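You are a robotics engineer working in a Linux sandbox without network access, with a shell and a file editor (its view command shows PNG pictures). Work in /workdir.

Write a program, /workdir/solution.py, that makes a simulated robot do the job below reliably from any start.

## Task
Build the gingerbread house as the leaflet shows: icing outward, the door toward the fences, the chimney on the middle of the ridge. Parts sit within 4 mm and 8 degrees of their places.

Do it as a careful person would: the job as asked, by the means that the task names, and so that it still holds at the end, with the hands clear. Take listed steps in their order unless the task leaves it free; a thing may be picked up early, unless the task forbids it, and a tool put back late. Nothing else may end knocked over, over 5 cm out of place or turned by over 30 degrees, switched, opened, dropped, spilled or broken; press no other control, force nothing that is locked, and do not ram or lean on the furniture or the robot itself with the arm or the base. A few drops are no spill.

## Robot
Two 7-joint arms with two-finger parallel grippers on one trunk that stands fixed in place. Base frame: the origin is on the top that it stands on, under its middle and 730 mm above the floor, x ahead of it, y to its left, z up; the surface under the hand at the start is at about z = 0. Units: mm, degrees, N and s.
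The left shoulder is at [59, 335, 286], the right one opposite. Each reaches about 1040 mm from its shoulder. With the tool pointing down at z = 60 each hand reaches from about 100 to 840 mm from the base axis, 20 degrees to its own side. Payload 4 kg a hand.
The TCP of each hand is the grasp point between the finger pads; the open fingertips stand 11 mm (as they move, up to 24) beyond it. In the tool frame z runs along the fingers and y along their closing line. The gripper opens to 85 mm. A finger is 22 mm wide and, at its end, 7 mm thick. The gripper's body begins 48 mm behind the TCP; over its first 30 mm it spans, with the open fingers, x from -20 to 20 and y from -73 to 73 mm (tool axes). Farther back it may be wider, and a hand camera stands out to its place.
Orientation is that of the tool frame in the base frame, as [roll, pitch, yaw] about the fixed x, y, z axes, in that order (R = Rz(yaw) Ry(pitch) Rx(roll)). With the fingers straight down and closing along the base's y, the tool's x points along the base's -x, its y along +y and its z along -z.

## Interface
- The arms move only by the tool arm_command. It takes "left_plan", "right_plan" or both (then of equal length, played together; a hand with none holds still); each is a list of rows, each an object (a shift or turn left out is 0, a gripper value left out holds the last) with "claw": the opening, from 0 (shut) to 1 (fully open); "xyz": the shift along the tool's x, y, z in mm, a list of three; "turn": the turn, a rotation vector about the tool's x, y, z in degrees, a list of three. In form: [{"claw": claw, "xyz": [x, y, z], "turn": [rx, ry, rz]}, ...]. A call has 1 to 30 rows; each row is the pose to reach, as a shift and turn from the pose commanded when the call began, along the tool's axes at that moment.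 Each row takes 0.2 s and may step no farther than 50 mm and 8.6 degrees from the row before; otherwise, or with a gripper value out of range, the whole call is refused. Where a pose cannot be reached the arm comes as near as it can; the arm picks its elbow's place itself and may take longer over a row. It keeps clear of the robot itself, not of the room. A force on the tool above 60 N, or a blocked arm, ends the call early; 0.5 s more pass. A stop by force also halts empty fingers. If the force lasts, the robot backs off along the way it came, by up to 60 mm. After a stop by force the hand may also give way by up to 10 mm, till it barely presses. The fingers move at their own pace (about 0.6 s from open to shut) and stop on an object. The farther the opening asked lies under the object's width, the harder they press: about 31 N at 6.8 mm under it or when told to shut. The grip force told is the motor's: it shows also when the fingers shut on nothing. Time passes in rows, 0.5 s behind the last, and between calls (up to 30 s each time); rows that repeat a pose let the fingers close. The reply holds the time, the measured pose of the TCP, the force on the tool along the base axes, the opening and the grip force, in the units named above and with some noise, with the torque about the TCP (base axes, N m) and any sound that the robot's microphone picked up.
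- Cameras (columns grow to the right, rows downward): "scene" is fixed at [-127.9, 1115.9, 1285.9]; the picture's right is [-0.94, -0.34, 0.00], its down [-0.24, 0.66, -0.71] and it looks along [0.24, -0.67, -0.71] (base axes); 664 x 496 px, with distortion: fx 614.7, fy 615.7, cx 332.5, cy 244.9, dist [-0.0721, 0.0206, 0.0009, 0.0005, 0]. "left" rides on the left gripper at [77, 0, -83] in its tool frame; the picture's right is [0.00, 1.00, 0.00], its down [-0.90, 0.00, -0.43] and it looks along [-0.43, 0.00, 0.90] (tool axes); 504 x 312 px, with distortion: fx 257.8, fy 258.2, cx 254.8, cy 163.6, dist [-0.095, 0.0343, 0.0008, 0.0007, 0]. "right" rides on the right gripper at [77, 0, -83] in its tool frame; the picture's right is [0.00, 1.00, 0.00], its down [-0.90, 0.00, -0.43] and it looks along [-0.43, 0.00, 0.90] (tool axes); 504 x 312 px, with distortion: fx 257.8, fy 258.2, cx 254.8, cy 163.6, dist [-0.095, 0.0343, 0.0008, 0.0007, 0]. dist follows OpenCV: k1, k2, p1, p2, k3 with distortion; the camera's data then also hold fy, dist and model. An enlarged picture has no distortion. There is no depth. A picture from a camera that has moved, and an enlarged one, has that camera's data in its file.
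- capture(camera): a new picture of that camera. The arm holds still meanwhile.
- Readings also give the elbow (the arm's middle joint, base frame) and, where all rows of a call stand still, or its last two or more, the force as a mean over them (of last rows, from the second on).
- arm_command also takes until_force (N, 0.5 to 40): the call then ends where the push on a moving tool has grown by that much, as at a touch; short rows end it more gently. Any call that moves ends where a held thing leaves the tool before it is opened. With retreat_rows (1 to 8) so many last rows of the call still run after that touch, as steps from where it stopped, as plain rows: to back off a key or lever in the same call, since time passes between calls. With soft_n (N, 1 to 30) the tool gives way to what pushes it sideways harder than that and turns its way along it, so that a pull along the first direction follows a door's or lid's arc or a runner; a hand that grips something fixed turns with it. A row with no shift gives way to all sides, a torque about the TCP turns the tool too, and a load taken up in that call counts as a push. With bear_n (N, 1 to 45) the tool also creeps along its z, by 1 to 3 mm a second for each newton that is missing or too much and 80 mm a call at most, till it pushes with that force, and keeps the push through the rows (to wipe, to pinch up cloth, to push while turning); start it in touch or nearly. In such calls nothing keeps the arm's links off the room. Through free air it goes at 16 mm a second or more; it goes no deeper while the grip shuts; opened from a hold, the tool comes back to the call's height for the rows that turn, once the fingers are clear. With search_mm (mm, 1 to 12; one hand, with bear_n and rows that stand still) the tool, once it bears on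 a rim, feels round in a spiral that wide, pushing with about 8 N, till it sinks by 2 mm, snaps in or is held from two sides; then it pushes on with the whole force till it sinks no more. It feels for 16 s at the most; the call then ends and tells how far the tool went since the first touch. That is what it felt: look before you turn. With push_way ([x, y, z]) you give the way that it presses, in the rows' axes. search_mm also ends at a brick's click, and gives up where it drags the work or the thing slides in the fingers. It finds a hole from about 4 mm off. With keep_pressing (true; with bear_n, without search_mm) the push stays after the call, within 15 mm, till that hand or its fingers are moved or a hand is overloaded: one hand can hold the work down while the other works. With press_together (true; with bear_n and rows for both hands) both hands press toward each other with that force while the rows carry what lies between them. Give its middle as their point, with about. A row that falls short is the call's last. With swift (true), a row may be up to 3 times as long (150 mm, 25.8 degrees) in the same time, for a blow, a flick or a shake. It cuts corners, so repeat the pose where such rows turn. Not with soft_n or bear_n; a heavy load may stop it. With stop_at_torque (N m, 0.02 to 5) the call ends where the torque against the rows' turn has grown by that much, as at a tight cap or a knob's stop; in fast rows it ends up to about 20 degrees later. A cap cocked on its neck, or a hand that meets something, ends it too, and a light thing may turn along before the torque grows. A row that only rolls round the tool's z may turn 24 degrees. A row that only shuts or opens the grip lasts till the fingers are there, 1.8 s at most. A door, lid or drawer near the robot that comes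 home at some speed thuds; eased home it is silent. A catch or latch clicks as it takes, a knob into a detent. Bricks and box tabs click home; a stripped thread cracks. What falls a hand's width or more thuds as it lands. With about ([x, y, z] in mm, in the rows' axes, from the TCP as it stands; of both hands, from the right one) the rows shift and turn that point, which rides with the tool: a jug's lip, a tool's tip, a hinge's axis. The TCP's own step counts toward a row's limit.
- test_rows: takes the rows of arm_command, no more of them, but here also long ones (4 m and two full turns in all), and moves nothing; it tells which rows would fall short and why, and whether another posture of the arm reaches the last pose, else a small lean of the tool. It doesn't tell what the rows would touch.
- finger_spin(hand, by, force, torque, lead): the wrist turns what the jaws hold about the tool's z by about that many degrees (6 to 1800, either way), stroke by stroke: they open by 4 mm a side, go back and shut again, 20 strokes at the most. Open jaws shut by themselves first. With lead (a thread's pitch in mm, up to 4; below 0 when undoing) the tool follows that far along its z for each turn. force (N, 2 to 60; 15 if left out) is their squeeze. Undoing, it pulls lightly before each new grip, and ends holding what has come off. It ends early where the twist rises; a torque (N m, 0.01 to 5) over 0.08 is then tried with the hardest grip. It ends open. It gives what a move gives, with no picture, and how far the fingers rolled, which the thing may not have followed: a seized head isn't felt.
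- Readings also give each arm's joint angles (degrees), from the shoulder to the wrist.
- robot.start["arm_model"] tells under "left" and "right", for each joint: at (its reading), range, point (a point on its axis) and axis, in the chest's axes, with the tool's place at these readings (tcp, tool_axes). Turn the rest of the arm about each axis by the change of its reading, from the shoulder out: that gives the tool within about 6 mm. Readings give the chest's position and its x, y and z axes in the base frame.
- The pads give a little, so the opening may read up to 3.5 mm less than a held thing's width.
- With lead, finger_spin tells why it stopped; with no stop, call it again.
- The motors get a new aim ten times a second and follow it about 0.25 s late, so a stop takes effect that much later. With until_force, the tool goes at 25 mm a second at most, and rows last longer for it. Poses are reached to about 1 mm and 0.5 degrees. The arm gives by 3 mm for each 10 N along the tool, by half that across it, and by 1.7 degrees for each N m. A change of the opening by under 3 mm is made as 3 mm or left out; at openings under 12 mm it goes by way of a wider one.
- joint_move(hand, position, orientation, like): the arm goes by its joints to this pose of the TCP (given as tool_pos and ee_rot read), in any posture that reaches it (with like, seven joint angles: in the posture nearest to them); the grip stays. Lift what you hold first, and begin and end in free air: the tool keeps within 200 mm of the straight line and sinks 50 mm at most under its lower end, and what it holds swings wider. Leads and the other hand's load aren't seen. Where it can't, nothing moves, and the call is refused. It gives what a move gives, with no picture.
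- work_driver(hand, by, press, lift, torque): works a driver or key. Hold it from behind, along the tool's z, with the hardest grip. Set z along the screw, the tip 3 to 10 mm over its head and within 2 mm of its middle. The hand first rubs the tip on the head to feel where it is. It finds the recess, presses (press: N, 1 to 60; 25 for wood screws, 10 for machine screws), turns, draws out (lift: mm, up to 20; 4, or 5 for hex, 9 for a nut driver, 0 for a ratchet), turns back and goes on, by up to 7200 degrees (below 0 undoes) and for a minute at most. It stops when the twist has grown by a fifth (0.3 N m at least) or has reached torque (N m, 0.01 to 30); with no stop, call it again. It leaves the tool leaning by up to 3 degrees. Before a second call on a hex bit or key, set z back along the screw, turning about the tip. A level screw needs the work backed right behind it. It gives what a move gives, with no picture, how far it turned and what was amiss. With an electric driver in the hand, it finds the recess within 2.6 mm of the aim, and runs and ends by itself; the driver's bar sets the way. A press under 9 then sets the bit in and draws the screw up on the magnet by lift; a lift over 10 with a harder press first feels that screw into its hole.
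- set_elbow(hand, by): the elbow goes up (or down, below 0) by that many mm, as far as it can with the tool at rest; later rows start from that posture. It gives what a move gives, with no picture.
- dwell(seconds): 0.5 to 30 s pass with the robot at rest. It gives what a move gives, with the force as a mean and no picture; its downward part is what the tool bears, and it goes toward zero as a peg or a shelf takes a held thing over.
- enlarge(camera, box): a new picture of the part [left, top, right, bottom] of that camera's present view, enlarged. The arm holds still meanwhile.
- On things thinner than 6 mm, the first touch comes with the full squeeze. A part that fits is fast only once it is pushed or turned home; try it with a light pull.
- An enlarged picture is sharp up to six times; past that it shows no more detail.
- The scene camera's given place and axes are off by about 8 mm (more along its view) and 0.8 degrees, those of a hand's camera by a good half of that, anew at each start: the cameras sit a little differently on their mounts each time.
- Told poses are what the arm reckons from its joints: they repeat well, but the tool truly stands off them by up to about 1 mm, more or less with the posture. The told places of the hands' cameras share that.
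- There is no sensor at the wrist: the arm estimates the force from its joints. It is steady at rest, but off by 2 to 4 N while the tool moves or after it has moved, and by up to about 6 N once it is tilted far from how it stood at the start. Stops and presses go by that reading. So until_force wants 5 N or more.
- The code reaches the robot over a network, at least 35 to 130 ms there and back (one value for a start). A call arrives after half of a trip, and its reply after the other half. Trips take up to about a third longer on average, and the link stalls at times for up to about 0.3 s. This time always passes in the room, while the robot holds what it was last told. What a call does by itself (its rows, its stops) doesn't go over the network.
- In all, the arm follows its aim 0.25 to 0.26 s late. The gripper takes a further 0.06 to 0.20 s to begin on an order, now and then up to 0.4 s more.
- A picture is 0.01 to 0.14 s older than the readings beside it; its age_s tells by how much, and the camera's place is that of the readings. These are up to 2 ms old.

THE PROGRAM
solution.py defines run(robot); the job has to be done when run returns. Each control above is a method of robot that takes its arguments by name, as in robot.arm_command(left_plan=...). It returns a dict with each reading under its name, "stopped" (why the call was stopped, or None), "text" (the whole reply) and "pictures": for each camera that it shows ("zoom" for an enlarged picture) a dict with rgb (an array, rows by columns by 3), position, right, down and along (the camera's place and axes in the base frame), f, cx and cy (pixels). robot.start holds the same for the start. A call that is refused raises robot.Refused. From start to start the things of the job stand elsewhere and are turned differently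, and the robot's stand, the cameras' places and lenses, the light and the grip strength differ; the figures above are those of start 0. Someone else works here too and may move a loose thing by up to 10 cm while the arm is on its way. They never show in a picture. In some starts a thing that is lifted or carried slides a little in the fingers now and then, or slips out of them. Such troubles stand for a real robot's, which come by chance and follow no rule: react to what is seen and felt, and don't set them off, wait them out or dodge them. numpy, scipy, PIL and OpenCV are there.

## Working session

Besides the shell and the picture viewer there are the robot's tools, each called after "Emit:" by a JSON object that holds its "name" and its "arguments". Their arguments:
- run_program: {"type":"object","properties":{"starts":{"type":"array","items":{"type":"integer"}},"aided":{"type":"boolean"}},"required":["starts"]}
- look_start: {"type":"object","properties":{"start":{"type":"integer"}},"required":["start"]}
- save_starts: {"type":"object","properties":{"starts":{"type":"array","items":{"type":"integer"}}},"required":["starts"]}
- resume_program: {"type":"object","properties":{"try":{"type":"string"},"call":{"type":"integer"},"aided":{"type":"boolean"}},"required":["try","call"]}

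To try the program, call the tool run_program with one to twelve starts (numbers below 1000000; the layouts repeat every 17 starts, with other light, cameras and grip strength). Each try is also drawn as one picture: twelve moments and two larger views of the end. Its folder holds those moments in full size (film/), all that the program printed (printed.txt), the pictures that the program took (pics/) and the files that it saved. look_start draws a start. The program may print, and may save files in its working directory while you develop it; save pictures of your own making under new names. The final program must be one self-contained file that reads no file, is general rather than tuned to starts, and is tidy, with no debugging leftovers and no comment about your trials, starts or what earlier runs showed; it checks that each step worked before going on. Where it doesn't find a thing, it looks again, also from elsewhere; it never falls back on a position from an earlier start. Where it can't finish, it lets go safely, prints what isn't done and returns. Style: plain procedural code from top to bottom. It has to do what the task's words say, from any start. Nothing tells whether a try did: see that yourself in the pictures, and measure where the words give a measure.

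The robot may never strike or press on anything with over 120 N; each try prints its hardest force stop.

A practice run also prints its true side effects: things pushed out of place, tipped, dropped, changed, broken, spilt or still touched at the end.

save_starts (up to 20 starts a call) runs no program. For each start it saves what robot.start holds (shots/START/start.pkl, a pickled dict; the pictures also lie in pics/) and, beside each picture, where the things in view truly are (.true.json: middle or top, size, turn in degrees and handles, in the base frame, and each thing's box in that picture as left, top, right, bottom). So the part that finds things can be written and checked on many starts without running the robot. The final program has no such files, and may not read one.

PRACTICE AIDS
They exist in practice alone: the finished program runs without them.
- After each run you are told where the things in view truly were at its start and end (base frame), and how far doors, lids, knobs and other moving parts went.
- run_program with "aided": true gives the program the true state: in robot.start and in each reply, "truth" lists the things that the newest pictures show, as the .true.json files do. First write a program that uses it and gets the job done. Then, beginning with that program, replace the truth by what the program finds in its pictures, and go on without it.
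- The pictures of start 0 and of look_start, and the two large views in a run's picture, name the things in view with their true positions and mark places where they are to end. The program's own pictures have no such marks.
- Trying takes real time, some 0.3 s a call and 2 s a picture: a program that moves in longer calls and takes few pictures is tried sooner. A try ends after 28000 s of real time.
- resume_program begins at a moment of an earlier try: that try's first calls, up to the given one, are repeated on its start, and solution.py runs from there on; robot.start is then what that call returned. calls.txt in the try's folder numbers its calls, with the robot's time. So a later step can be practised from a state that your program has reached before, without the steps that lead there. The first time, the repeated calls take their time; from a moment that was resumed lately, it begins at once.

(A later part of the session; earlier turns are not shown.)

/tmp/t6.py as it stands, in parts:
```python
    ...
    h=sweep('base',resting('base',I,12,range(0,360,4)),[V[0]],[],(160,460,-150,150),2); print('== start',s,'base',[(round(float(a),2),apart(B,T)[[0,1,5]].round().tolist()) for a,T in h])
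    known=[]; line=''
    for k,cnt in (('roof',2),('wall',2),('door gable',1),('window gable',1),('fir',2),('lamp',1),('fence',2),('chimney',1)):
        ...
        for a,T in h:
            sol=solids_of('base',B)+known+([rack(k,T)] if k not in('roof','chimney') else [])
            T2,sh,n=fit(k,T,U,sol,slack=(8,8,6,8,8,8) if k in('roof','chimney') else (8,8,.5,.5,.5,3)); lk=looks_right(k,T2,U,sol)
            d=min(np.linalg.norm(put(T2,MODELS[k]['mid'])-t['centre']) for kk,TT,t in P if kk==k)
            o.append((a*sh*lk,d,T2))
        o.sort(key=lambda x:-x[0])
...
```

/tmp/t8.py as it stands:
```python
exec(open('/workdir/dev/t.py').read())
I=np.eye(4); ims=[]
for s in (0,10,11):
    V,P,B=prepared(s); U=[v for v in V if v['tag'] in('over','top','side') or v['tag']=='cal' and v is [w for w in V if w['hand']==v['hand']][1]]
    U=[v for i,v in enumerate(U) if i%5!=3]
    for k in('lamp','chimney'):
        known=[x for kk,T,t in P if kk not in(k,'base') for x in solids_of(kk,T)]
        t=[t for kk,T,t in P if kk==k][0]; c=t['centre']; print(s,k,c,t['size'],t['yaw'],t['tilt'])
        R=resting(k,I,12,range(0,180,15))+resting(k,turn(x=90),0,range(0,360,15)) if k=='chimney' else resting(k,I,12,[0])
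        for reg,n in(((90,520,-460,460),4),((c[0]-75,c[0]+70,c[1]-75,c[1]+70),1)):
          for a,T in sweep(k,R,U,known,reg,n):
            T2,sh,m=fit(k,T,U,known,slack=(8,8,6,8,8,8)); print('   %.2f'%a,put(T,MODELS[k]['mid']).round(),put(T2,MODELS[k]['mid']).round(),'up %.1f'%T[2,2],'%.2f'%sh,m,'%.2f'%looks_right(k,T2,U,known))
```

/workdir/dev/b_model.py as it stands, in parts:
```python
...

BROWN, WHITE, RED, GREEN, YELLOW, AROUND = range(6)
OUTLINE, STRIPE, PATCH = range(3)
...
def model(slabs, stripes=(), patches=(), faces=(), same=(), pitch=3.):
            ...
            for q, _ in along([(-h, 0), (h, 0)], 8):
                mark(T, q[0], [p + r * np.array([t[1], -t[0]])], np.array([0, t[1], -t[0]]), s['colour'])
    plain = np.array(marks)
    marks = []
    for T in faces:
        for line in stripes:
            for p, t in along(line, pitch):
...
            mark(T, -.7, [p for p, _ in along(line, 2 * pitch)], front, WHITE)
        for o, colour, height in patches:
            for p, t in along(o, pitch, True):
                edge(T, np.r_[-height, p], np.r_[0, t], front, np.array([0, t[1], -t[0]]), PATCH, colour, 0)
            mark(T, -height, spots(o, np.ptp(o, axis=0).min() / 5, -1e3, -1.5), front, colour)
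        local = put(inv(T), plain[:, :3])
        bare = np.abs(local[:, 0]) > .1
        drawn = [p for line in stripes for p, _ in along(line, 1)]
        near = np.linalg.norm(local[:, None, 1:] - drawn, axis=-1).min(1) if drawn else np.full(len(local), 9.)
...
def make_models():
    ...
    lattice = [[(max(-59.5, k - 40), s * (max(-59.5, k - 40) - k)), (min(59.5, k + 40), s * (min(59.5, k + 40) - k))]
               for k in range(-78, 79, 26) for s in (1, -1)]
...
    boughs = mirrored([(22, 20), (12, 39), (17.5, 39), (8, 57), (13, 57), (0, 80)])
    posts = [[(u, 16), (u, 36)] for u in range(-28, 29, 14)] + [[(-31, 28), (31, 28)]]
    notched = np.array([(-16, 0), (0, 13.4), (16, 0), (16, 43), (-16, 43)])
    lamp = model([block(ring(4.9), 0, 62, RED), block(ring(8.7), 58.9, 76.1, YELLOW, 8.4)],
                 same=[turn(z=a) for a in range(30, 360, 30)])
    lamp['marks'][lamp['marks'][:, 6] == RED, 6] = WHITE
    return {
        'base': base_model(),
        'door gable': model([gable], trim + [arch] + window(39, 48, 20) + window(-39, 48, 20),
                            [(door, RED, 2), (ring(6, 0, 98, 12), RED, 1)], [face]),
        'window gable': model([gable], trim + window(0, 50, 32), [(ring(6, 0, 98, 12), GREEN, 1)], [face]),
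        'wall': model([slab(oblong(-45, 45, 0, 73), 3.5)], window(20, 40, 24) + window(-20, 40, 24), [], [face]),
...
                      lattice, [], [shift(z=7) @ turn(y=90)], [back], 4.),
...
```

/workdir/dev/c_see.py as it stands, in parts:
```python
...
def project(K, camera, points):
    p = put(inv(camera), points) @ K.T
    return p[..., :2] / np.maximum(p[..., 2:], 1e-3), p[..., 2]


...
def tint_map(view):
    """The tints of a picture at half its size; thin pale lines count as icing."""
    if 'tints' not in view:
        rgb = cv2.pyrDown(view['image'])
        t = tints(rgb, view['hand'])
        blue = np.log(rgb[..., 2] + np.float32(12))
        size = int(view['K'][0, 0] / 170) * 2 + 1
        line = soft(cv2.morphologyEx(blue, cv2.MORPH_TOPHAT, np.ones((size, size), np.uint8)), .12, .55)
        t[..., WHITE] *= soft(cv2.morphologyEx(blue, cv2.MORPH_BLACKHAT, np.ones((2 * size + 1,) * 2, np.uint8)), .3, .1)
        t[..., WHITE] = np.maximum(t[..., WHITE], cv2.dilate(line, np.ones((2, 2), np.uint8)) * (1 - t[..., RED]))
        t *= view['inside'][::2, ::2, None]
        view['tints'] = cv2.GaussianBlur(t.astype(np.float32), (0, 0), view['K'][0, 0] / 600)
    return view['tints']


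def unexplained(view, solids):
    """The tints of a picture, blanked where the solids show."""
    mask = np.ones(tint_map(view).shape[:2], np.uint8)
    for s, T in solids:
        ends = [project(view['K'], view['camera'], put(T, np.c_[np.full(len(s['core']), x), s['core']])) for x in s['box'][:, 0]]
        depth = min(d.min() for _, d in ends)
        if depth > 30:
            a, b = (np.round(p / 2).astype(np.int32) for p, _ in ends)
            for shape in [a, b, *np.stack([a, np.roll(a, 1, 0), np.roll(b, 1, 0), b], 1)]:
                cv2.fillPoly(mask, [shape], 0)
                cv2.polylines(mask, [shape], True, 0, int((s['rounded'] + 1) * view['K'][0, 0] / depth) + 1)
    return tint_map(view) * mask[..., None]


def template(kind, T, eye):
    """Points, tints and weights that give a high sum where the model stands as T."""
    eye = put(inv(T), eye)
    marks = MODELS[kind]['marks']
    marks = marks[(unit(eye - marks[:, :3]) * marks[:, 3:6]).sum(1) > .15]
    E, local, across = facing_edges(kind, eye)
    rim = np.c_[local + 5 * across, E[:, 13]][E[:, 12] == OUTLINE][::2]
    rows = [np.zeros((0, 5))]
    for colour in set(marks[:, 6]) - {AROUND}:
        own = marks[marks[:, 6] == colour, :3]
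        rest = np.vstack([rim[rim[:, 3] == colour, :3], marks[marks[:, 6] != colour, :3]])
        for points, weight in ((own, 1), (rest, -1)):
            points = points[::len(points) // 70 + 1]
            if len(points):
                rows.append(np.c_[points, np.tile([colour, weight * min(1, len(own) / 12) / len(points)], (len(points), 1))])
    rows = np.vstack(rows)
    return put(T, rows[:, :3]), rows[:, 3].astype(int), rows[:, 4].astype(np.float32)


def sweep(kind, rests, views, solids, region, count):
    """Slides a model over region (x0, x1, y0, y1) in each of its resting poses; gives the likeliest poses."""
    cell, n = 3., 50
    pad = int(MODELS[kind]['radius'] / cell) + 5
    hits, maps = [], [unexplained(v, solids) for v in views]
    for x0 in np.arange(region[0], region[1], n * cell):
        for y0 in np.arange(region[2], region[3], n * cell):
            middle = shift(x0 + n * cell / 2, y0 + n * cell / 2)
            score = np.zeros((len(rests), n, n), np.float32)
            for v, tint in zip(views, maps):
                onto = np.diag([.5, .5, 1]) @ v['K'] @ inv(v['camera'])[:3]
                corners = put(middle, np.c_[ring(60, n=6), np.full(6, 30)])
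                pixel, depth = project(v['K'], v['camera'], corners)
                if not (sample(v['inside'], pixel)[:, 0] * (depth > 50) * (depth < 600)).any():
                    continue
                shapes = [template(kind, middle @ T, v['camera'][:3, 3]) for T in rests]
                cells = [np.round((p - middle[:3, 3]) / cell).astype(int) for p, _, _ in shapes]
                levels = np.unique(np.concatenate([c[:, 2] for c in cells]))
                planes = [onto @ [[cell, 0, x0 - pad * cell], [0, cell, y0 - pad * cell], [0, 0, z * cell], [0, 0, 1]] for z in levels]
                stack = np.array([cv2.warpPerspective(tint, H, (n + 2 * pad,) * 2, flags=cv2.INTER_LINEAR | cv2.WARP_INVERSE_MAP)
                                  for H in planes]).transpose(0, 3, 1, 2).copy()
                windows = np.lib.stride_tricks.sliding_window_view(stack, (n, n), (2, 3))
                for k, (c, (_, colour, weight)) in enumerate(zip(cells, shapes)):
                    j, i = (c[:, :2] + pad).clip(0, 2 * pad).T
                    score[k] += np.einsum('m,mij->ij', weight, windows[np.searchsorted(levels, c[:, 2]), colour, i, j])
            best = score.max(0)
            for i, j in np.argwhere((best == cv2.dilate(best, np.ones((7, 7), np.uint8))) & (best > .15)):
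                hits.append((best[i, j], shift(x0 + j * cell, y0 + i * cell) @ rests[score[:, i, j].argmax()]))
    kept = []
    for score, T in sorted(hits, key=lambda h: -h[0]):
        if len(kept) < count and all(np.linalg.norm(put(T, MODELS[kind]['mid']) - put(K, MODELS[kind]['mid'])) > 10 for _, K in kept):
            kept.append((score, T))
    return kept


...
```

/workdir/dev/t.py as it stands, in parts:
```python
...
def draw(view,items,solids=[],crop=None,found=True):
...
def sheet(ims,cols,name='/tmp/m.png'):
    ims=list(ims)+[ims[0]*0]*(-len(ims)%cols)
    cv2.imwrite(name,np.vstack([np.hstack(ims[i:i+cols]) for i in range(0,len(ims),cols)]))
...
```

```bash
cd /workdir; python3 - <<'E'
s=open('dev/b_model.py').read()
s=s.replace("BROWN, WHITE, RED, GREEN, YELLOW, AROUND = range(6)","BROWN, WHITE, RED, GREEN, YELLOW, ICING, AROUND = range(7)")
s=s.replace("2 * pitch)], front, WHITE)","2 * pitch)], front, ICING)").replace("== RED, 6] = WHITE","== RED, 6] = ICING")
open('dev/b_model.py','w').write(s)
s=open('dev/c_see.py').read()
a=s.index("        t[..., WHITE] = np.maximum(t[..., WHITE], cv2.dilate"); b=s.index("        view['tints'] = cv2.Gauss")
s=s[:a]+"""        line = cv2.dilate(line, np.ones((2, 2), np.uint8)) * (1 - t[..., RED])
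        t[..., WHITE] = np.maximum(t[..., WHITE], line)
        t = np.dstack([t, line]) * view['inside'][::2, ::2, None]
"""+s[b:]
a=s.index("def unexplained"); b=s.index("def template")
s=s[:a]+'''def uncovered(view, solids):
    """A mask at the size of the tints that is 0 where the solids show."""
    mask = view['inside'][::2, ::2].copy()
    for s, T in solids:
        ends = [project(view['K'], view['camera'], put(T, np.c_[np.full(len(s['core']), x), s['core']])) for x in s['box'][:, 0]]
        depth = min(d.min() for _, d in ends)
        if depth > 30:
            a, b = (np.round(p / 2).astype(np.int32) for p, _ in ends)
            for shape in [a, b, *np.stack([a, np.roll(a, 1, 0), np.roll(b, 1, 0), b], 1)]:
                cv2.fillPoly(mask, [shape], 0)
                cv2.polylines(mask, [shape], True, 0, int((s['rounded'] + 1) * view['K'][0, 0] / depth) + 1)
    return mask


def unexplained(view, solids):
    """The tints of a picture without the known pieces and the base's white, and last where anything can be seen."""
    mask = uncovered(view, [(s, T) for s, T in solids if s['colour'] != WHITE or s['half'] < 5])
    for ball, (pixel, depth) in zip(view['balls'], zip(*project(view['K'], view['camera'], view['balls'][:, :3]))):
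        if depth > ball[3] + 15 and ball[2] > 150:
            cv2.circle(mask, np.round(pixel / 2).astype(int).tolist(), int(ball[3] * view['K'][0, 0] / depth / 2), 0, -1)
    t = np.dstack([tint_map(view), np.ones_like(mask)]) * mask[..., None]
    t[..., WHITE] *= uncovered(view, solids)
    return t.astype(np.float32)


'''+s[b:]
a=s.index("            score = np.zeros((len(rests), n, n)"); b=s.index("            for v, tint in zip")
s=s[:a]+"            score, cover = np.zeros((2, len(rests), AROUND, n, n), np.float32)\n"+s[b:]
a=s.index("                    score[k] += np.einsum"); b=s.index("                hits.append(")
s=s[:a]+'''                    level = np.searchsorted(levels, c[:, 2])
                    for t in set(colour):
                        m = colour == t
                        score[k, t] += np.einsum('m,mij->ij', weight[m], windows[level[m], t, i[m], j[m]])
                        m = np.flatnonzero(m & (weight > 0))
                        cover[k, t] += weight[m].sum() * windows[level[m[::6]], AROUND, i[m[::6]], j[m[::6]]].mean(0)
            say = cover / (cover + .3)
            score = np.exp((say * np.log(np.maximum(score / (cover + .5), 0) + .03)).sum(1) / (say.sum(1) + 1e-3)) * say.max(1)
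            best = score.max(0)
            for i, j in np.argwhere((best == cv2.dilate(best, np.ones((7, 7), np.uint8))) & (best > .08)):
'''+s[b:]
open('dev/c_see.py','w').write(s)
E
sed -i "s/known=\[\]; line/known=solids_of('base',B); line/; s/sol=solids_of('base',B)+known/sol=known/; s/o.append((a\*sh\*lk,d,T2))/o.append((10*a*sh*lk,d,T2))/" /tmp/t6.py
python3 /tmp/t6.py 0 1 2 5 > /tmp/o1 & python3 /tmp/t6.py 10 11 12 16; wait; cat /tmp/o1
```

```text
== start 10 base [(0.48, [-1.0, 0.0, 0.0]), (0.29, [68.0, 0.0, 180.0])]
 | roof 2.9[1] 2.8[1] 0.1 | wall 3.5[1] 2.7[1] 0.8 | door 3.1 2.8[1] | wind 2.4 1.0 | fir 1.7[1] 1.7[1] 0.0 | lamp 0.6[1] 0.0 | fenc 2.4[1] 2.4[1] 1.3[15] | chim 0.3 0.2 22s
== start 11 base [(0.5, [1.0, 1.0, 0.0]), (0.27, [70.0, 1.0, 180.0])]
 | roof 4.2[1] 4.1[2] 0.3 | wall 4.3[2] 4.3[1] 0.6 | door 3.6 3.5[1] | wind 3.1 0.8 | fir 2.3[1] 2.2[1] 0.0 | lamp 1.2[2] 0.0 | fenc 2.9[1] 2.8[1] 1.6[16] | chim 4.5[1] 1.0 23s
== start 12 base [(0.45, [2.0, 0.0, 0.0]), (0.28, [68.0, 0.0, 180.0])]
 | roof 3.4[2] 3.0[1] 0.8[3] | wall 3.2[3] 3.0[3] 0.8 | door 3.8 3.1[1] | wind 2.4 1.0 | fir 1.6[3] 1.5[2] 0.1 | lamp 1.4[2] 0.0 | fenc 2.6[2] 1.8[3] 1.2[15] | chim 4.5[4] 0.4 22s
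== start 16 base [(0.48, [2.0, 1.0, 0.0]), (0.28, [71.0, 1.0, 180.0])]
 | roof 4.5[1] 3.1[1] 0.1 | wall 3.5[1] 3.2[1] 2.1[1] | door 3.6 3.1[2] | wind 2.8 0.5 | fir 2.1[1] 1.7[1] 0.0 | lamp 1.0[2] 0.0 | fenc 2.7[0] 2.6[1] 1.5[14] | chim 0.3 0.2 22s
== start 0 base [(0.45, [2.0, 0.0, 0.0]), (0.25, [68.0, 0.0, 180.0])]
 | roof 4.5[1] 4.3[1] 0.1 | wall 3.9[1] 2.4[2] 0.7 | door 3.4[2] 3.0 | wind 3.0[2] 1.3[6] | fir 2.4[1] 1.8[2] 0.0 | lamp 1.4[1] 0.0 | fenc 3.1[1] 2.3[1] 1.6[13] | chim 2.3[1] 0.4 24s
== start 1 base [(0.46, [2.0, 0.0, 0.0]), (0.28, [68.0, 0.0, 180.0])]
 | roof 4.2[3] 3.7[2] 0.3[18] | wall 3.9[1] 3.2[1] 0.8 | door 3.4 3.1[1] | wind 2.4 0.7 | fir 2.0[1] 2.0[1] 0.0 | lamp 1.5[1] 0.0 | fenc 2.8[0] 2.4[1] 1.5[14] | chim 4.5[1] 0.7 23s
== start 2 base [(0.48, [-1.0, 0.0, 0.0]), (0.29, [68.0, 0.0, 180.0])]
 | roof 3.7[1] 2.8[2] 0.1 | wall 3.7[2] 2.7[1] 1.0 | door 3.3[4] 3.2 | wind 3.2[1] 2.1[3] | fir 1.8[1] 1.4[2] 0.1 | lamp 1.1[1] 0.0 | fenc 2.4[0] 2.3[1] 1.3[14] | chim 5.0[4] 1.2 23s
== start 5 base [(0.48, [1.0, 0.0, 0.0]), (0.29, [67.0, 0.0, 180.0])]
 | roof 4.2[2] 3.8[1] 0.1 | wall 4.4[1] 3.7[1] 1.0 | door 3.9 3.5[2] | wind 3.2 0.9 | fir 2.4[1] 2.2[1] 0.0 | lamp 1.3[1] 0.0 | fenc 2.8[1] 2.7[1] 1.6[13] | chim 1.0 0.9 22s
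```

```bash
cd /workdir; sed -i "s/for s in (0,10,11)/for s in (5,10,16)/; s/for k in('lamp','chimney')/for k in('chimney',)/; s/not in(k,'base')/not in(k,)/" /tmp/t8.py; cat >> /tmp/t8.py <<'E'
        ims+=[draw(v,[(k,T2)],known,240) for v in U[:4]]
sheet(ims,6)
E
python3 /tmp/t8.py
```

```text
5 chimney [132.0, 284.0, 17.0] [35.0, 29.0, 47.0] -135.0 88
   0.39 [534. -52.  17.] [530. -53.  19.] up 0.0 0.22 772 1.00
   0.34 [537. -34.  17.] [537. -32.  19.] up 0.0 0.30 645 1.00
   0.34 [198. 152.  17.] [200. 151.  24.] up 0.0 0.22 392 0.78
   0.32 [ 528. -172.   17.] [ 528. -173.   19.] up 0.0 0.28 545 1.00
   0.27 [132. 284.  17.] [132. 283.  18.] up 0.0 0.39 138 1.00
10 chimney [172.0, 368.0, 17.0] [35.0, 29.0, 47.0] -20.0 88
   0.37 [ 156. -205.   17.] [ 154. -204.   18.] up 0.0 0.03 270 0.63
   0.35 [159. 365.  35.] [160. 366.  35.] up 1.0 0.09 204 0.88
   0.31 [ 225. -280.   17.] [ 223. -280.   18.] up 0.0 0.12 310 0.76
   0.30 [ 429. -289.   35.] [ 427. -290.   35.] up 1.0 0.08 252 0.96
   0.37 [160. 365.  35.] [162. 366.  36.] up 1.0 0.14 207 0.87
16 chimney [185.0, 427.0, 17.0] [35.0, 29.0, 47.0] 155.0 88
   0.40 [507. 266.  17.] [507. 266.  17.] up 0.0 0.14 291 0.82
   0.35 [ 159. -175.   17.] [ 159. -175.   18.] up 0.0 0.02 197 1.00
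   0.34 [534. 278.  17.] [534. 280.  20.] up 0.0 0.23 336 0.82
   0.34 [ 162. -163.   17.] [ 162. -163.   17.] up 0.0 0.06 211 1.00
   0.31 [188. 352.  17.] [188. 353.  17.] up 0.0 0.03 238 0.48
```

View /tmp/m.png

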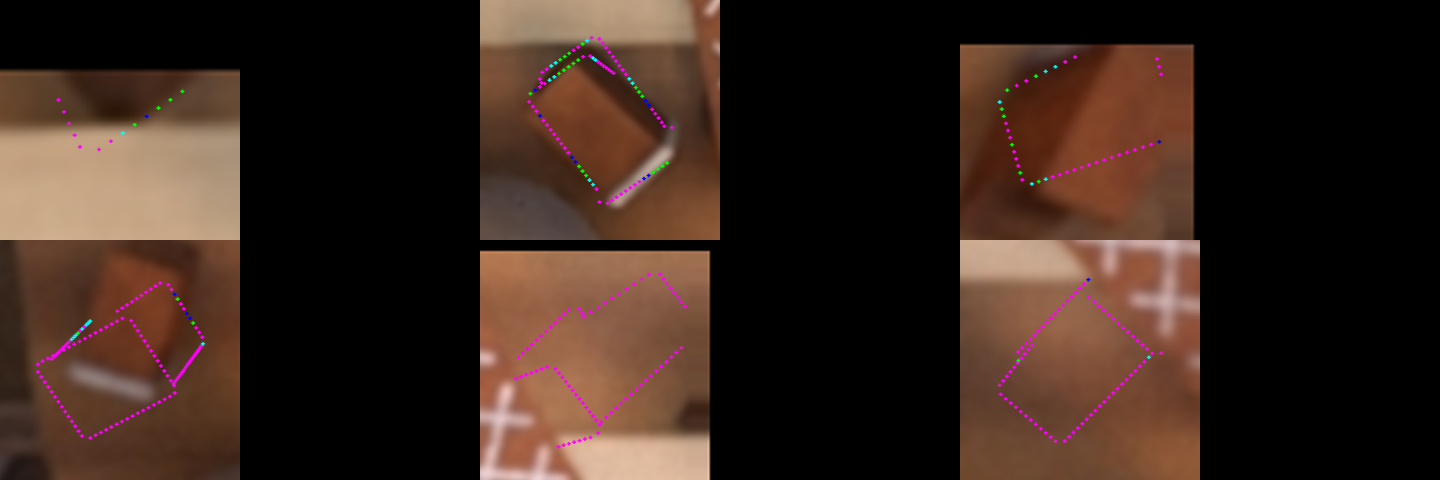

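```bash
cd /workdir; grep -n -i -E "claw|grip" dev/e4.py dev/e5.py | cut -c1-220 | head -40; grep -h -i "stopped" runs/006_start1/printed.txt | sort | uniq -c | cut -c1-220| head -5
```

```text
dev/e4.py:29:    go(robot, hand, [p[0], p[1], 230], R, claw=op)
dev/e4.py:32:    claw(robot, hand, 0); tr(robot, hand, name, p, 'grip')
dev/e4.py:49:    claw(robot, hand, op if op < .9 else 1)
dev/e4.py:57:    go(robot, hand, [t['centre'][0] + 30, t['centre'][1], 220], down(60 * s), claw=.55)
dev/e4.py:65:    claw(robot, hand, 0); tr(robot, hand, 'roof', p, 'grip')
dev/e4.py:73:    claw(robot, hand, .5)
dev/e4.py:79:    go(robot, hand, [max(t['centre'][0], 300), t['centre'][1], 220], down(120), claw=.7)
dev/e4.py:87:    claw(robot, hand, 0); tr(robot, hand, 'chimney', p, 'grip')
dev/e4.py:93:    claw(robot, hand, .7)
dev/e5.py:12:    go(robot, hand, [p[0], p[1], 230], R, claw=.2); robot.capture(camera=hand)
dev/e5.py:15:        claw(robot, hand, w / 85); tr(name, p, 'grip %d' % w)
dev/e5.py:28:        claw(robot, hand, w / 85); tr(name, q, 'open %d' % w)
dev/e5.py:33:    # grip force on the fence, lengthwise, and on the chimney
dev/e5.py:35:    go(robot, hand, [357, 180, 230], R, claw=1); robot.capture(camera=hand)
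dev/e5.py:38:        claw(robot, hand, w / 85); tr('fence', p, 'fence %d' % w)
dev/e5.py:39:    claw(robot, hand, 1)
dev/e5.py:42:    go(robot, hand, p + [0, 0, 170], R, claw=.6); robot.capture(camera=hand)
dev/e5.py:45:        claw(robot, hand, w / 85); tr('chimney', p, 'chimney %d' % w)
dev/e5.py:46:    claw(robot, hand, .6)
dev/e5.py:49:    go(robot, hand, [300, -385, 230], R, claw=.45); robot.capture(camera=hand)
dev/e5.py:53:        claw(robot, hand, w / 85); tr('lamp', p, 'lamp %d' % w, hand)
dev/e5.py:63:    claw(robot, hand, .3); tr('lamp', q, 'open', hand)
      1    stopped stopped in row 20 (left hand): the force on the tool changed by as much as was asked; the commanded pose now lies on the row's line, as far along as the tool got
      1    stopped stopped in row 7 (left hand): the force on the tool changed by as much as was asked; the commanded pose now lies on the row's line, as far along as the tool got
      1    stopped stopped in row 7 (right hand): the force on the tool changed by as much as was asked; the commanded pose now lies on the row's line, as far along as the tool got
      2    stopped stopped in row 8 (left hand): the force on the tool changed by as much as was asked; the commanded pose now lies on the row's line, as far along as the tool got
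      2    stopped stopped in row 8 (right hand): the force on the tool changed by as much as was asked; the commanded pose now lies on the row's line, as far along as the tool got
```

```bash
cd /workdir && ls -la . dev runs shots | head -120 && cat dev/a_head.py dev/b_model.py
```

```text
.:
total 32
drwxr-xr-x  7 agent agent 4096 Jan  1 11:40 .
drwxr-xr-x 22 root  root  4096 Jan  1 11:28 ..
drwxr-xr-x  2 agent agent 4096 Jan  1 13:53 dev
drwxr-xr-x  2 agent agent 4096 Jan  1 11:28 pics
drwxr-xr-x 24 agent agent 4096 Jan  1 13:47 runs
drwxr-xr-x 19 agent agent 4096 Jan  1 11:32 shots
-rw-r--r--  1 agent agent 3395 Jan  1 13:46 solution.py
drwxr-xr-x  3 agent agent 4096 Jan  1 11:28 start0

dev:
total 104
drwxr-xr-x 2 agent agent  4096 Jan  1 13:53 .
drwxr-xr-x 7 agent agent  4096 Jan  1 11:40 ..
-rw-r--r-- 1 agent agent  1496 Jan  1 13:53 a_head.py
-rw-r--r-- 1 agent agent  9876 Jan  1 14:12 b_model.py
-rw-r--r-- 1 agent agent  2327 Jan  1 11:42 base.py
-rw-r--r-- 1 agent agent 18360 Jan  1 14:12 c_see.py
-rw-r--r-- 1 agent agent  3291 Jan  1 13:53 d_arm.py
-rw-r--r-- 1 agent agent   660 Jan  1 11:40 e1.py
-rw-r--r-- 1 agent agent  1712 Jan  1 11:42 e2.py
-rw-r--r-- 1 agent agent  1994 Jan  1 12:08 e3.py
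-rw-r--r-- 1 agent agent  5987 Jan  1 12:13 e4.py
-rw-r--r-- 1 agent agent  3556 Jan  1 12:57 e5.py
-rw-r--r-- 1 agent agent  3784 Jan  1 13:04 e6.py
-rw-r--r-- 1 agent agent  1680 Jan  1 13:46 e7.py
-rw-r--r-- 1 agent agent  1715 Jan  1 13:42 k.py
-rw-r--r-- 1 agent agent  3477 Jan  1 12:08 mo.py
-rw-r--r-- 1 agent agent   676 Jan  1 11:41 mont.py
-rw-r--r-- 1 agent agent  3205 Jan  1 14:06 t.py
-rw-r--r-- 1 agent agent  1310 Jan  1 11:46 vis.py

runs:
total 96
drwxr-xr-x 24 agent agent 4096 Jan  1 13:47 .
drwxr-xr-x  7 agent agent 4096 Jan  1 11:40 ..
drwxr-xr-x  3 agent agent 4096 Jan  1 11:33 002_start1
drwxr-xr-x  4 agent agent 4096 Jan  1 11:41 003_start0
drwxr-xr-x  4 agent agent 4096 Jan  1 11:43 004_start0
drwxr-xr-x  4 agent agent 4096 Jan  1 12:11 005_start0
drwxr-xr-x  4 agent agent 4096 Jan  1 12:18 006_start1
drwxr-xr-x  4 agent agent 4096 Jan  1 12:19 006_start3
drwxr-xr-x  4 agent agent 4096 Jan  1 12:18 006_start4
drwxr-xr-x  4 agent agent 4096 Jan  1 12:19 006_start6
drwxr-xr-x  4 agent agent 4096 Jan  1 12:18 006_start7
drwxr-xr-x  4 agent agent 4096 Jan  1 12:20 006_start8
drwxr-xr-x  4 agent agent 4096 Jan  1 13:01 007_start3
drwxr-xr-x  4 agent agent 4096 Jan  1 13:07 008_start0
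drwxr-xr-x  4 agent agent 4096 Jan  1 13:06 008_start1
drwxr-xr-x  4 agent agent 4096 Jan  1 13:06 008_start10
drwxr-xr-x  4 agent agent 4096 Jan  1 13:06 008_start11
drwxr-xr-x  4 agent agent 4096 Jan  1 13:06 008_start12
drwxr-xr-x  4 agent agent 4096 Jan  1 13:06 008_start16
drwxr-xr-x  4 agent agent 4096 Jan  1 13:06 008_start2
drwxr-xr-x  4 agent agent 4096 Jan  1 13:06 008_start5
drwxr-xr-x  4 agent agent 4096 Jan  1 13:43 009_start11
drwxr-xr-x  4 agent agent 4096 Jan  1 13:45 010_start11
drwxr-xr-x  4 agent agent 4096 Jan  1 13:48 011_start11

shots:
total 76
drwxr-xr-x 19 agent agent 4096 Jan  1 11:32 .
drwxr-xr-x  7 agent agent 4096 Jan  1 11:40 ..
drwxr-xr-x  3 agent agent 4096 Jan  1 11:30 0
drwxr-xr-x  3 agent agent 4096 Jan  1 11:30 1
drwxr-xr-x  3 agent agent 4096 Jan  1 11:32 10
drwxr-xr-x  3 agent agent 4096 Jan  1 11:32 11
drwxr-xr-x  3 agent agent 4096 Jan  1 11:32 12
drwxr-xr-x  3 agent agent 4096 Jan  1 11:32 13
drwxr-xr-x  3 agent agent 4096 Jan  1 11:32 14
drwxr-xr-x  3 agent agent 4096 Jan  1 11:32 15
drwxr-xr-x  3 agent agent 4096 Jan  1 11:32 16
drwxr-xr-x  3 agent agent 4096 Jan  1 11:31 2
drwxr-xr-x  3 agent agent 4096 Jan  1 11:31 3
drwxr-xr-x  3 agent agent 4096 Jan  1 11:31 4
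drwxr-xr-x  3 agent agent 4096 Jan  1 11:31 5
drwxr-xr-x  3 agent agent 4096 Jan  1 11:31 6
drwxr-xr-x  3 agent agent 4096 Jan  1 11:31 7
drwxr-xr-x  3 agent agent 4096 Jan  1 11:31 8
drwxr-xr-x  3 agent agent 4096 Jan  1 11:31 9
"""Builds the gingerbread house.

Every piece has a small 3D model. The hand cameras are calibrated on the slotted base, the models are searched for
and fitted in their pictures, and each piece is picked, checked in the hand, set in its place and checked again.
Poses are 4 x 4 matrices in the robot's base frame; lengths are in mm and angles in degrees.
"""
import cv2
import numpy as np
from scipy.ndimage import gaussian_filter1d
from scipy.optimize import least_squares
from scipy.spatial.transform import Rotation

SIDE = {'left': 1, 'right': -1}
OTHER = {'left': 'right', 'right': 'left'}
S = {}


# ---------------------------------------------------------------- poses

def shift(x=0., y=0., z=0.):
    T = np.eye(4)
    T[:3, 3] = x, y, z
    return T


def turn(x=0., y=0., z=0.):
    T = np.eye(4)
    T[:3, :3] = cv2.Rodrigues(np.radians([x, y, z]))[0]
    return T


def inv(T):
    return np.linalg.inv(T)


def put(T, points):
    return np.asarray(points, float) @ T[:3, :3].T + T[:3, 3]


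def unit(v):
    return v / np.maximum(np.linalg.norm(v, axis=-1, keepdims=True), 1e-9)


def step_of(d):
    return shift(*d[:3]) @ turn(*d[3:])


def apart(A, B):
    """The shift and turn that lead from A to B, in the axes of A."""
    D = inv(A) @ B
    return np.r_[D[:3, 3], Rotation.from_matrix(D[:3, :3]).as_rotvec(degrees=True)]


def between(A, B, s):
    return A @ step_of(apart(A, B) * s)


def angle(a, b):
    return np.degrees(np.arccos(np.clip(unit(a) @ unit(b), -1, 1)))


# ---------------------------------------------------------------- models

BROWN, WHITE, RED, GREEN, YELLOW, ICING, AROUND = range(7)
OUTLINE, STRIPE, PATCH = range(3)
FLAT = turn(z=-90) @ turn(y=-90)


def ring(r, u=0., v=0., n=16):
    a = np.arange(n) * 2 * np.pi / n
    return np.c_[u + r * np.cos(a), v + r * np.sin(a)]


def oblong(u0, u1, v0, v1):
    return np.array([(u0, v0), (u1, v0), (u1, v1), (u0, v1)], float)


def mirrored(half):
    return np.array(half + [(-u, v) for u, v in half[::-1] if u], float)


def side_normals(outline):
    return unit(np.roll(outline, -1, 0) - outline) @ [[0, -1], [1, 0]]


def slab(outline, half, colour=BROWN, at=np.eye(4), rounded=1.):
    """An outline in (y, z), drawn out along x, with rounded edges. It is kept as a core that swells by `rounded`."""
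    after = side_normals(outline)
    before = np.roll(after, 1, 0)
    core = outline - rounded * (before + after) / (1 + (before * after).sum(1, keepdims=True))
    return dict(core=core, half=half - rounded, rounded=rounded, colour=colour, at=at,
                box=np.array([np.r_[-half, outline.min(0)], np.r_[half, outline.max(0)]]))


def block(outline, z0, z1, colour=BROWN, rounded=1.):
    """An outline in (x, y), drawn out along z."""
    return slab(outline, (z1 - z0) / 2, colour, shift(z=(z0 + z1) / 2) @ FLAT, rounded)


def outline_gap(outline, p):
    """Signed distance of 2D points from an outline, below 0 inside."""
    e = np.roll(outline, -1, 0) - outline
    w = p[:, None] - outline
    off = w - e * np.clip((w * e).sum(-1) / (e * e).sum(-1), 0, 1)[..., None]
    side = e[:, 0] * w[..., 1] - e[:, 1] * w[..., 0]
    above, next_above = w[..., 1] >= 0, w[..., 1] >= e[:, 1]
    winding = (above & ~next_above & (side > 0)).sum(1) - (~above & next_above & (side < 0)).sum(1)
    return np.sqrt((off * off).sum(-1).min(1)) * np.where(winding, -1, 1)


def slab_gap(s, p):
    a, b = outline_gap(s['core'], p[:, 1:]), np.abs(p[:, 0]) - s['half']
    return np.hypot(np.maximum(a, 0), np.maximum(b, 0)) + np.minimum(np.maximum(a, b), 0) - s['rounded']


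def along(line, pitch, closed=False):
    """Points and tangents along a 2D line."""
    line = np.array(line, float)
    for a, b in zip(line, np.roll(line, -1, 0) if closed else line[1:]):
        n = max(1, round(np.linalg.norm(b - a) / pitch))
        for i in range(n):
            yield a + (b - a) * (i + .5) / n, unit(b - a)


def spots(outline, pitch, low, high):
    """A grid of 2D points whose distance from the outline lies between low and high."""
    mid, reach = (outline.max(0) + outline.min(0)) / 2, np.ptp(outline, axis=0) / 2 + max(high, 0)
    u, v = (m + pitch * np.arange(-(r // pitch), r // pitch + 1) for m, r in zip(mid, reach))
    p = np.stack(np.meshgrid(u, v), -1).reshape(-1, 2)
    d = outline_gap(outline, p)
    return p[(d > low) & (d < high)]


def model(slabs, stripes=(), patches=(), faces=(), same=(), pitch=3.):
    """A piece: its slabs, and the icing stripes and coloured patches that each of its iced faces carries.

    A face looks along its own -x. Edges are rows of point, tangent, two face normals, type, colour and size;
    marks are rows of point, normal and colour. same lists the turns that leave the piece looking alike.
    """
    edges, marks, skin = [], [], []
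    front = np.array([-1., 0, 0])

    def edge(T, p, t, n1, n2, kind, colour, size):
        R = T[:3, :3]
        edges.append(np.r_[put(T, p), R @ t, R @ n1, R @ n2, kind, colour, size])

    def mark(T, x, points, normal, colour):
        marks.extend(np.r_[put(T, np.r_[x, p]), T[:3, :3] @ normal, colour] for p in points)

    for s in slabs:
        T, o, h, r = s['at'], s['core'], s['half'], s['rounded']
        out = np.c_[np.zeros(len(o)), side_normals(o)]
        for face in (front, -front):
            x = face[0] * h
            for p, t in along(o, pitch, True):
                edge(T, np.r_[x, p], np.r_[0, t], face, np.array([0, t[1], -t[0]]), OUTLINE, s['colour'], r)
            mark(T, face[0] * (h + r), spots(o, np.ptp(o, axis=0).min() / 7 + 1.5, -1e3, r / 2 - 1.5), face, s['colour'])
            for corner, normal in zip(o, unit(out + face) if r > 2 else []):
                mark(T, x + r * normal[0], [corner + r * normal[1:]], normal, s['colour'])
            skin.extend(np.r_[put(T, np.r_[x, p]), r] for p in [*o, *(p for p, _ in along(o, 14, True) if r < 2)])
        for corner, n1, n2 in zip(o, np.roll(out, 1, 0), out):
            for p, _ in along([(-h, 0), (h, 0)], pitch):
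                edge(T, np.r_[p[0], corner], front, n1, n2, OUTLINE, s['colour'], r)
        for p, t in along(o, 8, True):
            for q, _ in along([(-h, 0), (h, 0)], 8):
                mark(T, q[0], [p + r * np.array([t[1], -t[0]])], np.array([0, t[1], -t[0]]), s['colour'])
    plain = np.array(marks)
    marks = []
    for T in faces:
        for line in stripes:
            for p, t in along(line, pitch):
                edge(T, np.r_[-.7, p], np.r_[0, t], front, front, STRIPE, WHITE, 0)
            mark(T, -.7, [p for p, _ in along(line, 2 * pitch)], front, ICING)
        for o, colour, height in patches:
            for p, t in along(o, pitch, True):
                edge(T, np.r_[-height, p], np.r_[0, t], front, np.array([0, t[1], -t[0]]), PATCH, colour, 0)
            mark(T, -height, spots(o, np.ptp(o, axis=0).min() / 5, -1e3, -1.5), front, colour)
        local = put(inv(T), plain[:, :3])
        bare = np.abs(local[:, 0]) > .1
        drawn = [p for line in stripes for p, _ in along(line, 1)]
        near = np.linalg.norm(local[:, None, 1:] - drawn, axis=-1).min(1) if drawn else np.full(len(local), 9.)
        for o, _, _ in patches:
            near = np.minimum(near, outline_gap(o, local[:, 1:]))
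        plain = plain[bare | (near > 3.5)]
    marks = np.array([*plain, *marks])
    free = np.min([slab_gap(s, put(inv(s['at']), marks[:, :3] + marks[:, 3:6] * .5)) for s in slabs], 0) > 0
    skin = np.array(skin)
    mid = ((skin[:, :3] + skin[:, 3:]).max(0) + (skin[:, :3] - skin[:, 3:]).min(0)) / 2
    return dict(slabs=slabs, edges=np.array(edges), marks=marks[free], skin=skin, mid=mid,
                radius=(np.linalg.norm(skin[:, :3] - mid, axis=1) + skin[:, 3]).max(), same=[np.eye(4), *same])


def window(u, v, size):
    h = size / 2
    frame = oblong(u - h, u + h, v - h, v + h)
    return [[*frame, frame[0]], [(u - h, v), (u + h, v)], [(u, v - h), (u, v + h)]]


def base_model():
    m = model([block(oblong(-107.5, 107.5, -130, 130), -22, 0, WHITE, 0)], pitch=7.)
    holes = [np.array([(-18.9, -60.9), (-11.1, -60.9), (-11.1, -60.4), (81.1, -60.4), (81.1, -60.9), (88.9, -60.9),
                       (88.9, 60.9), (81.1, 60.9), (81.1, 60.4), (-11.1, 60.4), (-11.1, 60.9), (-18.9, 60.9)]),
             oblong(-11.1, 81.1, -52.6, 52.6)[::-1], ring(5.4, -53, 40)]
    for side in (1, -1):
        holes += [oblong(-53.9, -46.1, 98 * side - 9.9, 98 * side + 9.9),
                  oblong(-90.9, -83.1, 55 * side - 35.9, 55 * side + 35.9)]
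    rims = [np.r_[p, 0, t, 0, 0, 0, 1, -t[1], t[0], 0, PATCH, WHITE, 0] for o in holes for p, t in along(o, 3.5, True)
            if len(o) != 12 or abs(abs(p[1]) - 60.65) > .01]
    border = [np.r_[p, 0, t, 0, 0, 0, 1, t[1], -t[0], 0, PATCH, WHITE, 0]
              for p, t in along(m['slabs'][0]['core'], 7, True)]
    m['edges'] = np.array(rims + border)
    slots = [np.r_[e[:3] + 3.9 * e[9:12], 0, 0, 1, AROUND] for e in rims[::4]]
    top = [np.r_[e[:3] - 9 * e[9:12], 0, 0, 1, WHITE] for e in rims[::6] + border[::2]]
    m['marks'] = np.array(top + slots + [np.r_[e[:3] + 9 * e[9:12], 0, 0, 1, AROUND] for e in border[::2]])
    return m


def make_models():
    face, back = shift(x=-3.5), turn(z=180)
    gable = slab(mirrored([(60, 0), (60, 45.7), (84.4, 72), (77.6, 77.4), (70.5, 68.8), (0, 128)]), 3.5)
    zigzag = [(u + 9.17 * i, v - (u + 9.17 * i) * .839) for i in range(6) for u, v in ((2.6, 120.5), (5.2, 116.7))]
    trim = [zigzag, [(-u, v) for u, v in zigzag]]
    arch = [(17.5, 15), *ring(17.5, 0, 52, 12)[:7], (-17.5, 15)]
    door = np.array([(-15, 15), (15, 15), *ring(15, 0, 52, 12)[:7]])
    lattice = [[(max(-59.5, k - 40), s * (max(-59.5, k - 40) - k)), (min(59.5, k + 40), s * (min(59.5, k + 40) - k))]
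               for k in range(-78, 79, 26) for s in (1, -1)]
    fir = mirrored([(9, 0), (9, 18), (26, 18), (14.5, 38), (21.3, 38), (10.2, 56), (16, 56), (0, 82.5)])
    boughs = mirrored([(22, 20), (12, 39), (17.5, 39), (8, 57), (13, 57), (0, 80)])
    posts = [[(u, 16), (u, 36)] for u in range(-28, 29, 14)] + [[(-31, 28), (31, 28)]]
    notched = np.array([(-16, 0), (0, 13.4), (16, 0), (16, 43), (-16, 43)])
    lamp = model([block(ring(4.9), 0, 62, RED), block(ring(8.7), 58.9, 76.1, YELLOW, 8.4)],
                 same=[turn(z=a) for a in range(30, 360, 30)])
    lamp['marks'][lamp['marks'][:, 6] == RED, 6] = ICING
    return {
        'base': base_model(),
        'door gable': model([gable], trim + [arch] + window(39, 48, 20) + window(-39, 48, 20),
                            [(door, RED, 2), (ring(6, 0, 98, 12), RED, 1)], [face]),
        'window gable': model([gable], trim + window(0, 50, 32), [(ring(6, 0, 98, 12), GREEN, 1)], [face]),
        'wall': model([slab(oblong(-45, 45, 0, 73), 3.5)], window(20, 40, 24) + window(-20, 40, 24), [], [face]),
        'roof': model([block(oblong(-45.5, 45.5, -65, 65), 0, 7), block(ring(10.7), 1, 25, RED, 4.5)],
                      lattice, [], [shift(z=7) @ turn(y=90)], [back], 4.),
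        'chimney': model([slab(notched, 13), block(oblong(-14.5, 14.5, -17.5, 17.5), 43, 47, WHITE)], same=[back], pitch=2.),
        'fir': model([slab(fir, 3.5)], [], [(boughs, GREEN, .3)], [face, back @ face], [back]),
        'lamp': lamp,
        'fence': model([slab(oblong(-35, 35, 0, 40), 3.5)], posts, [], [face, back @ face], [back]),
    }


MODELS = make_models()
```

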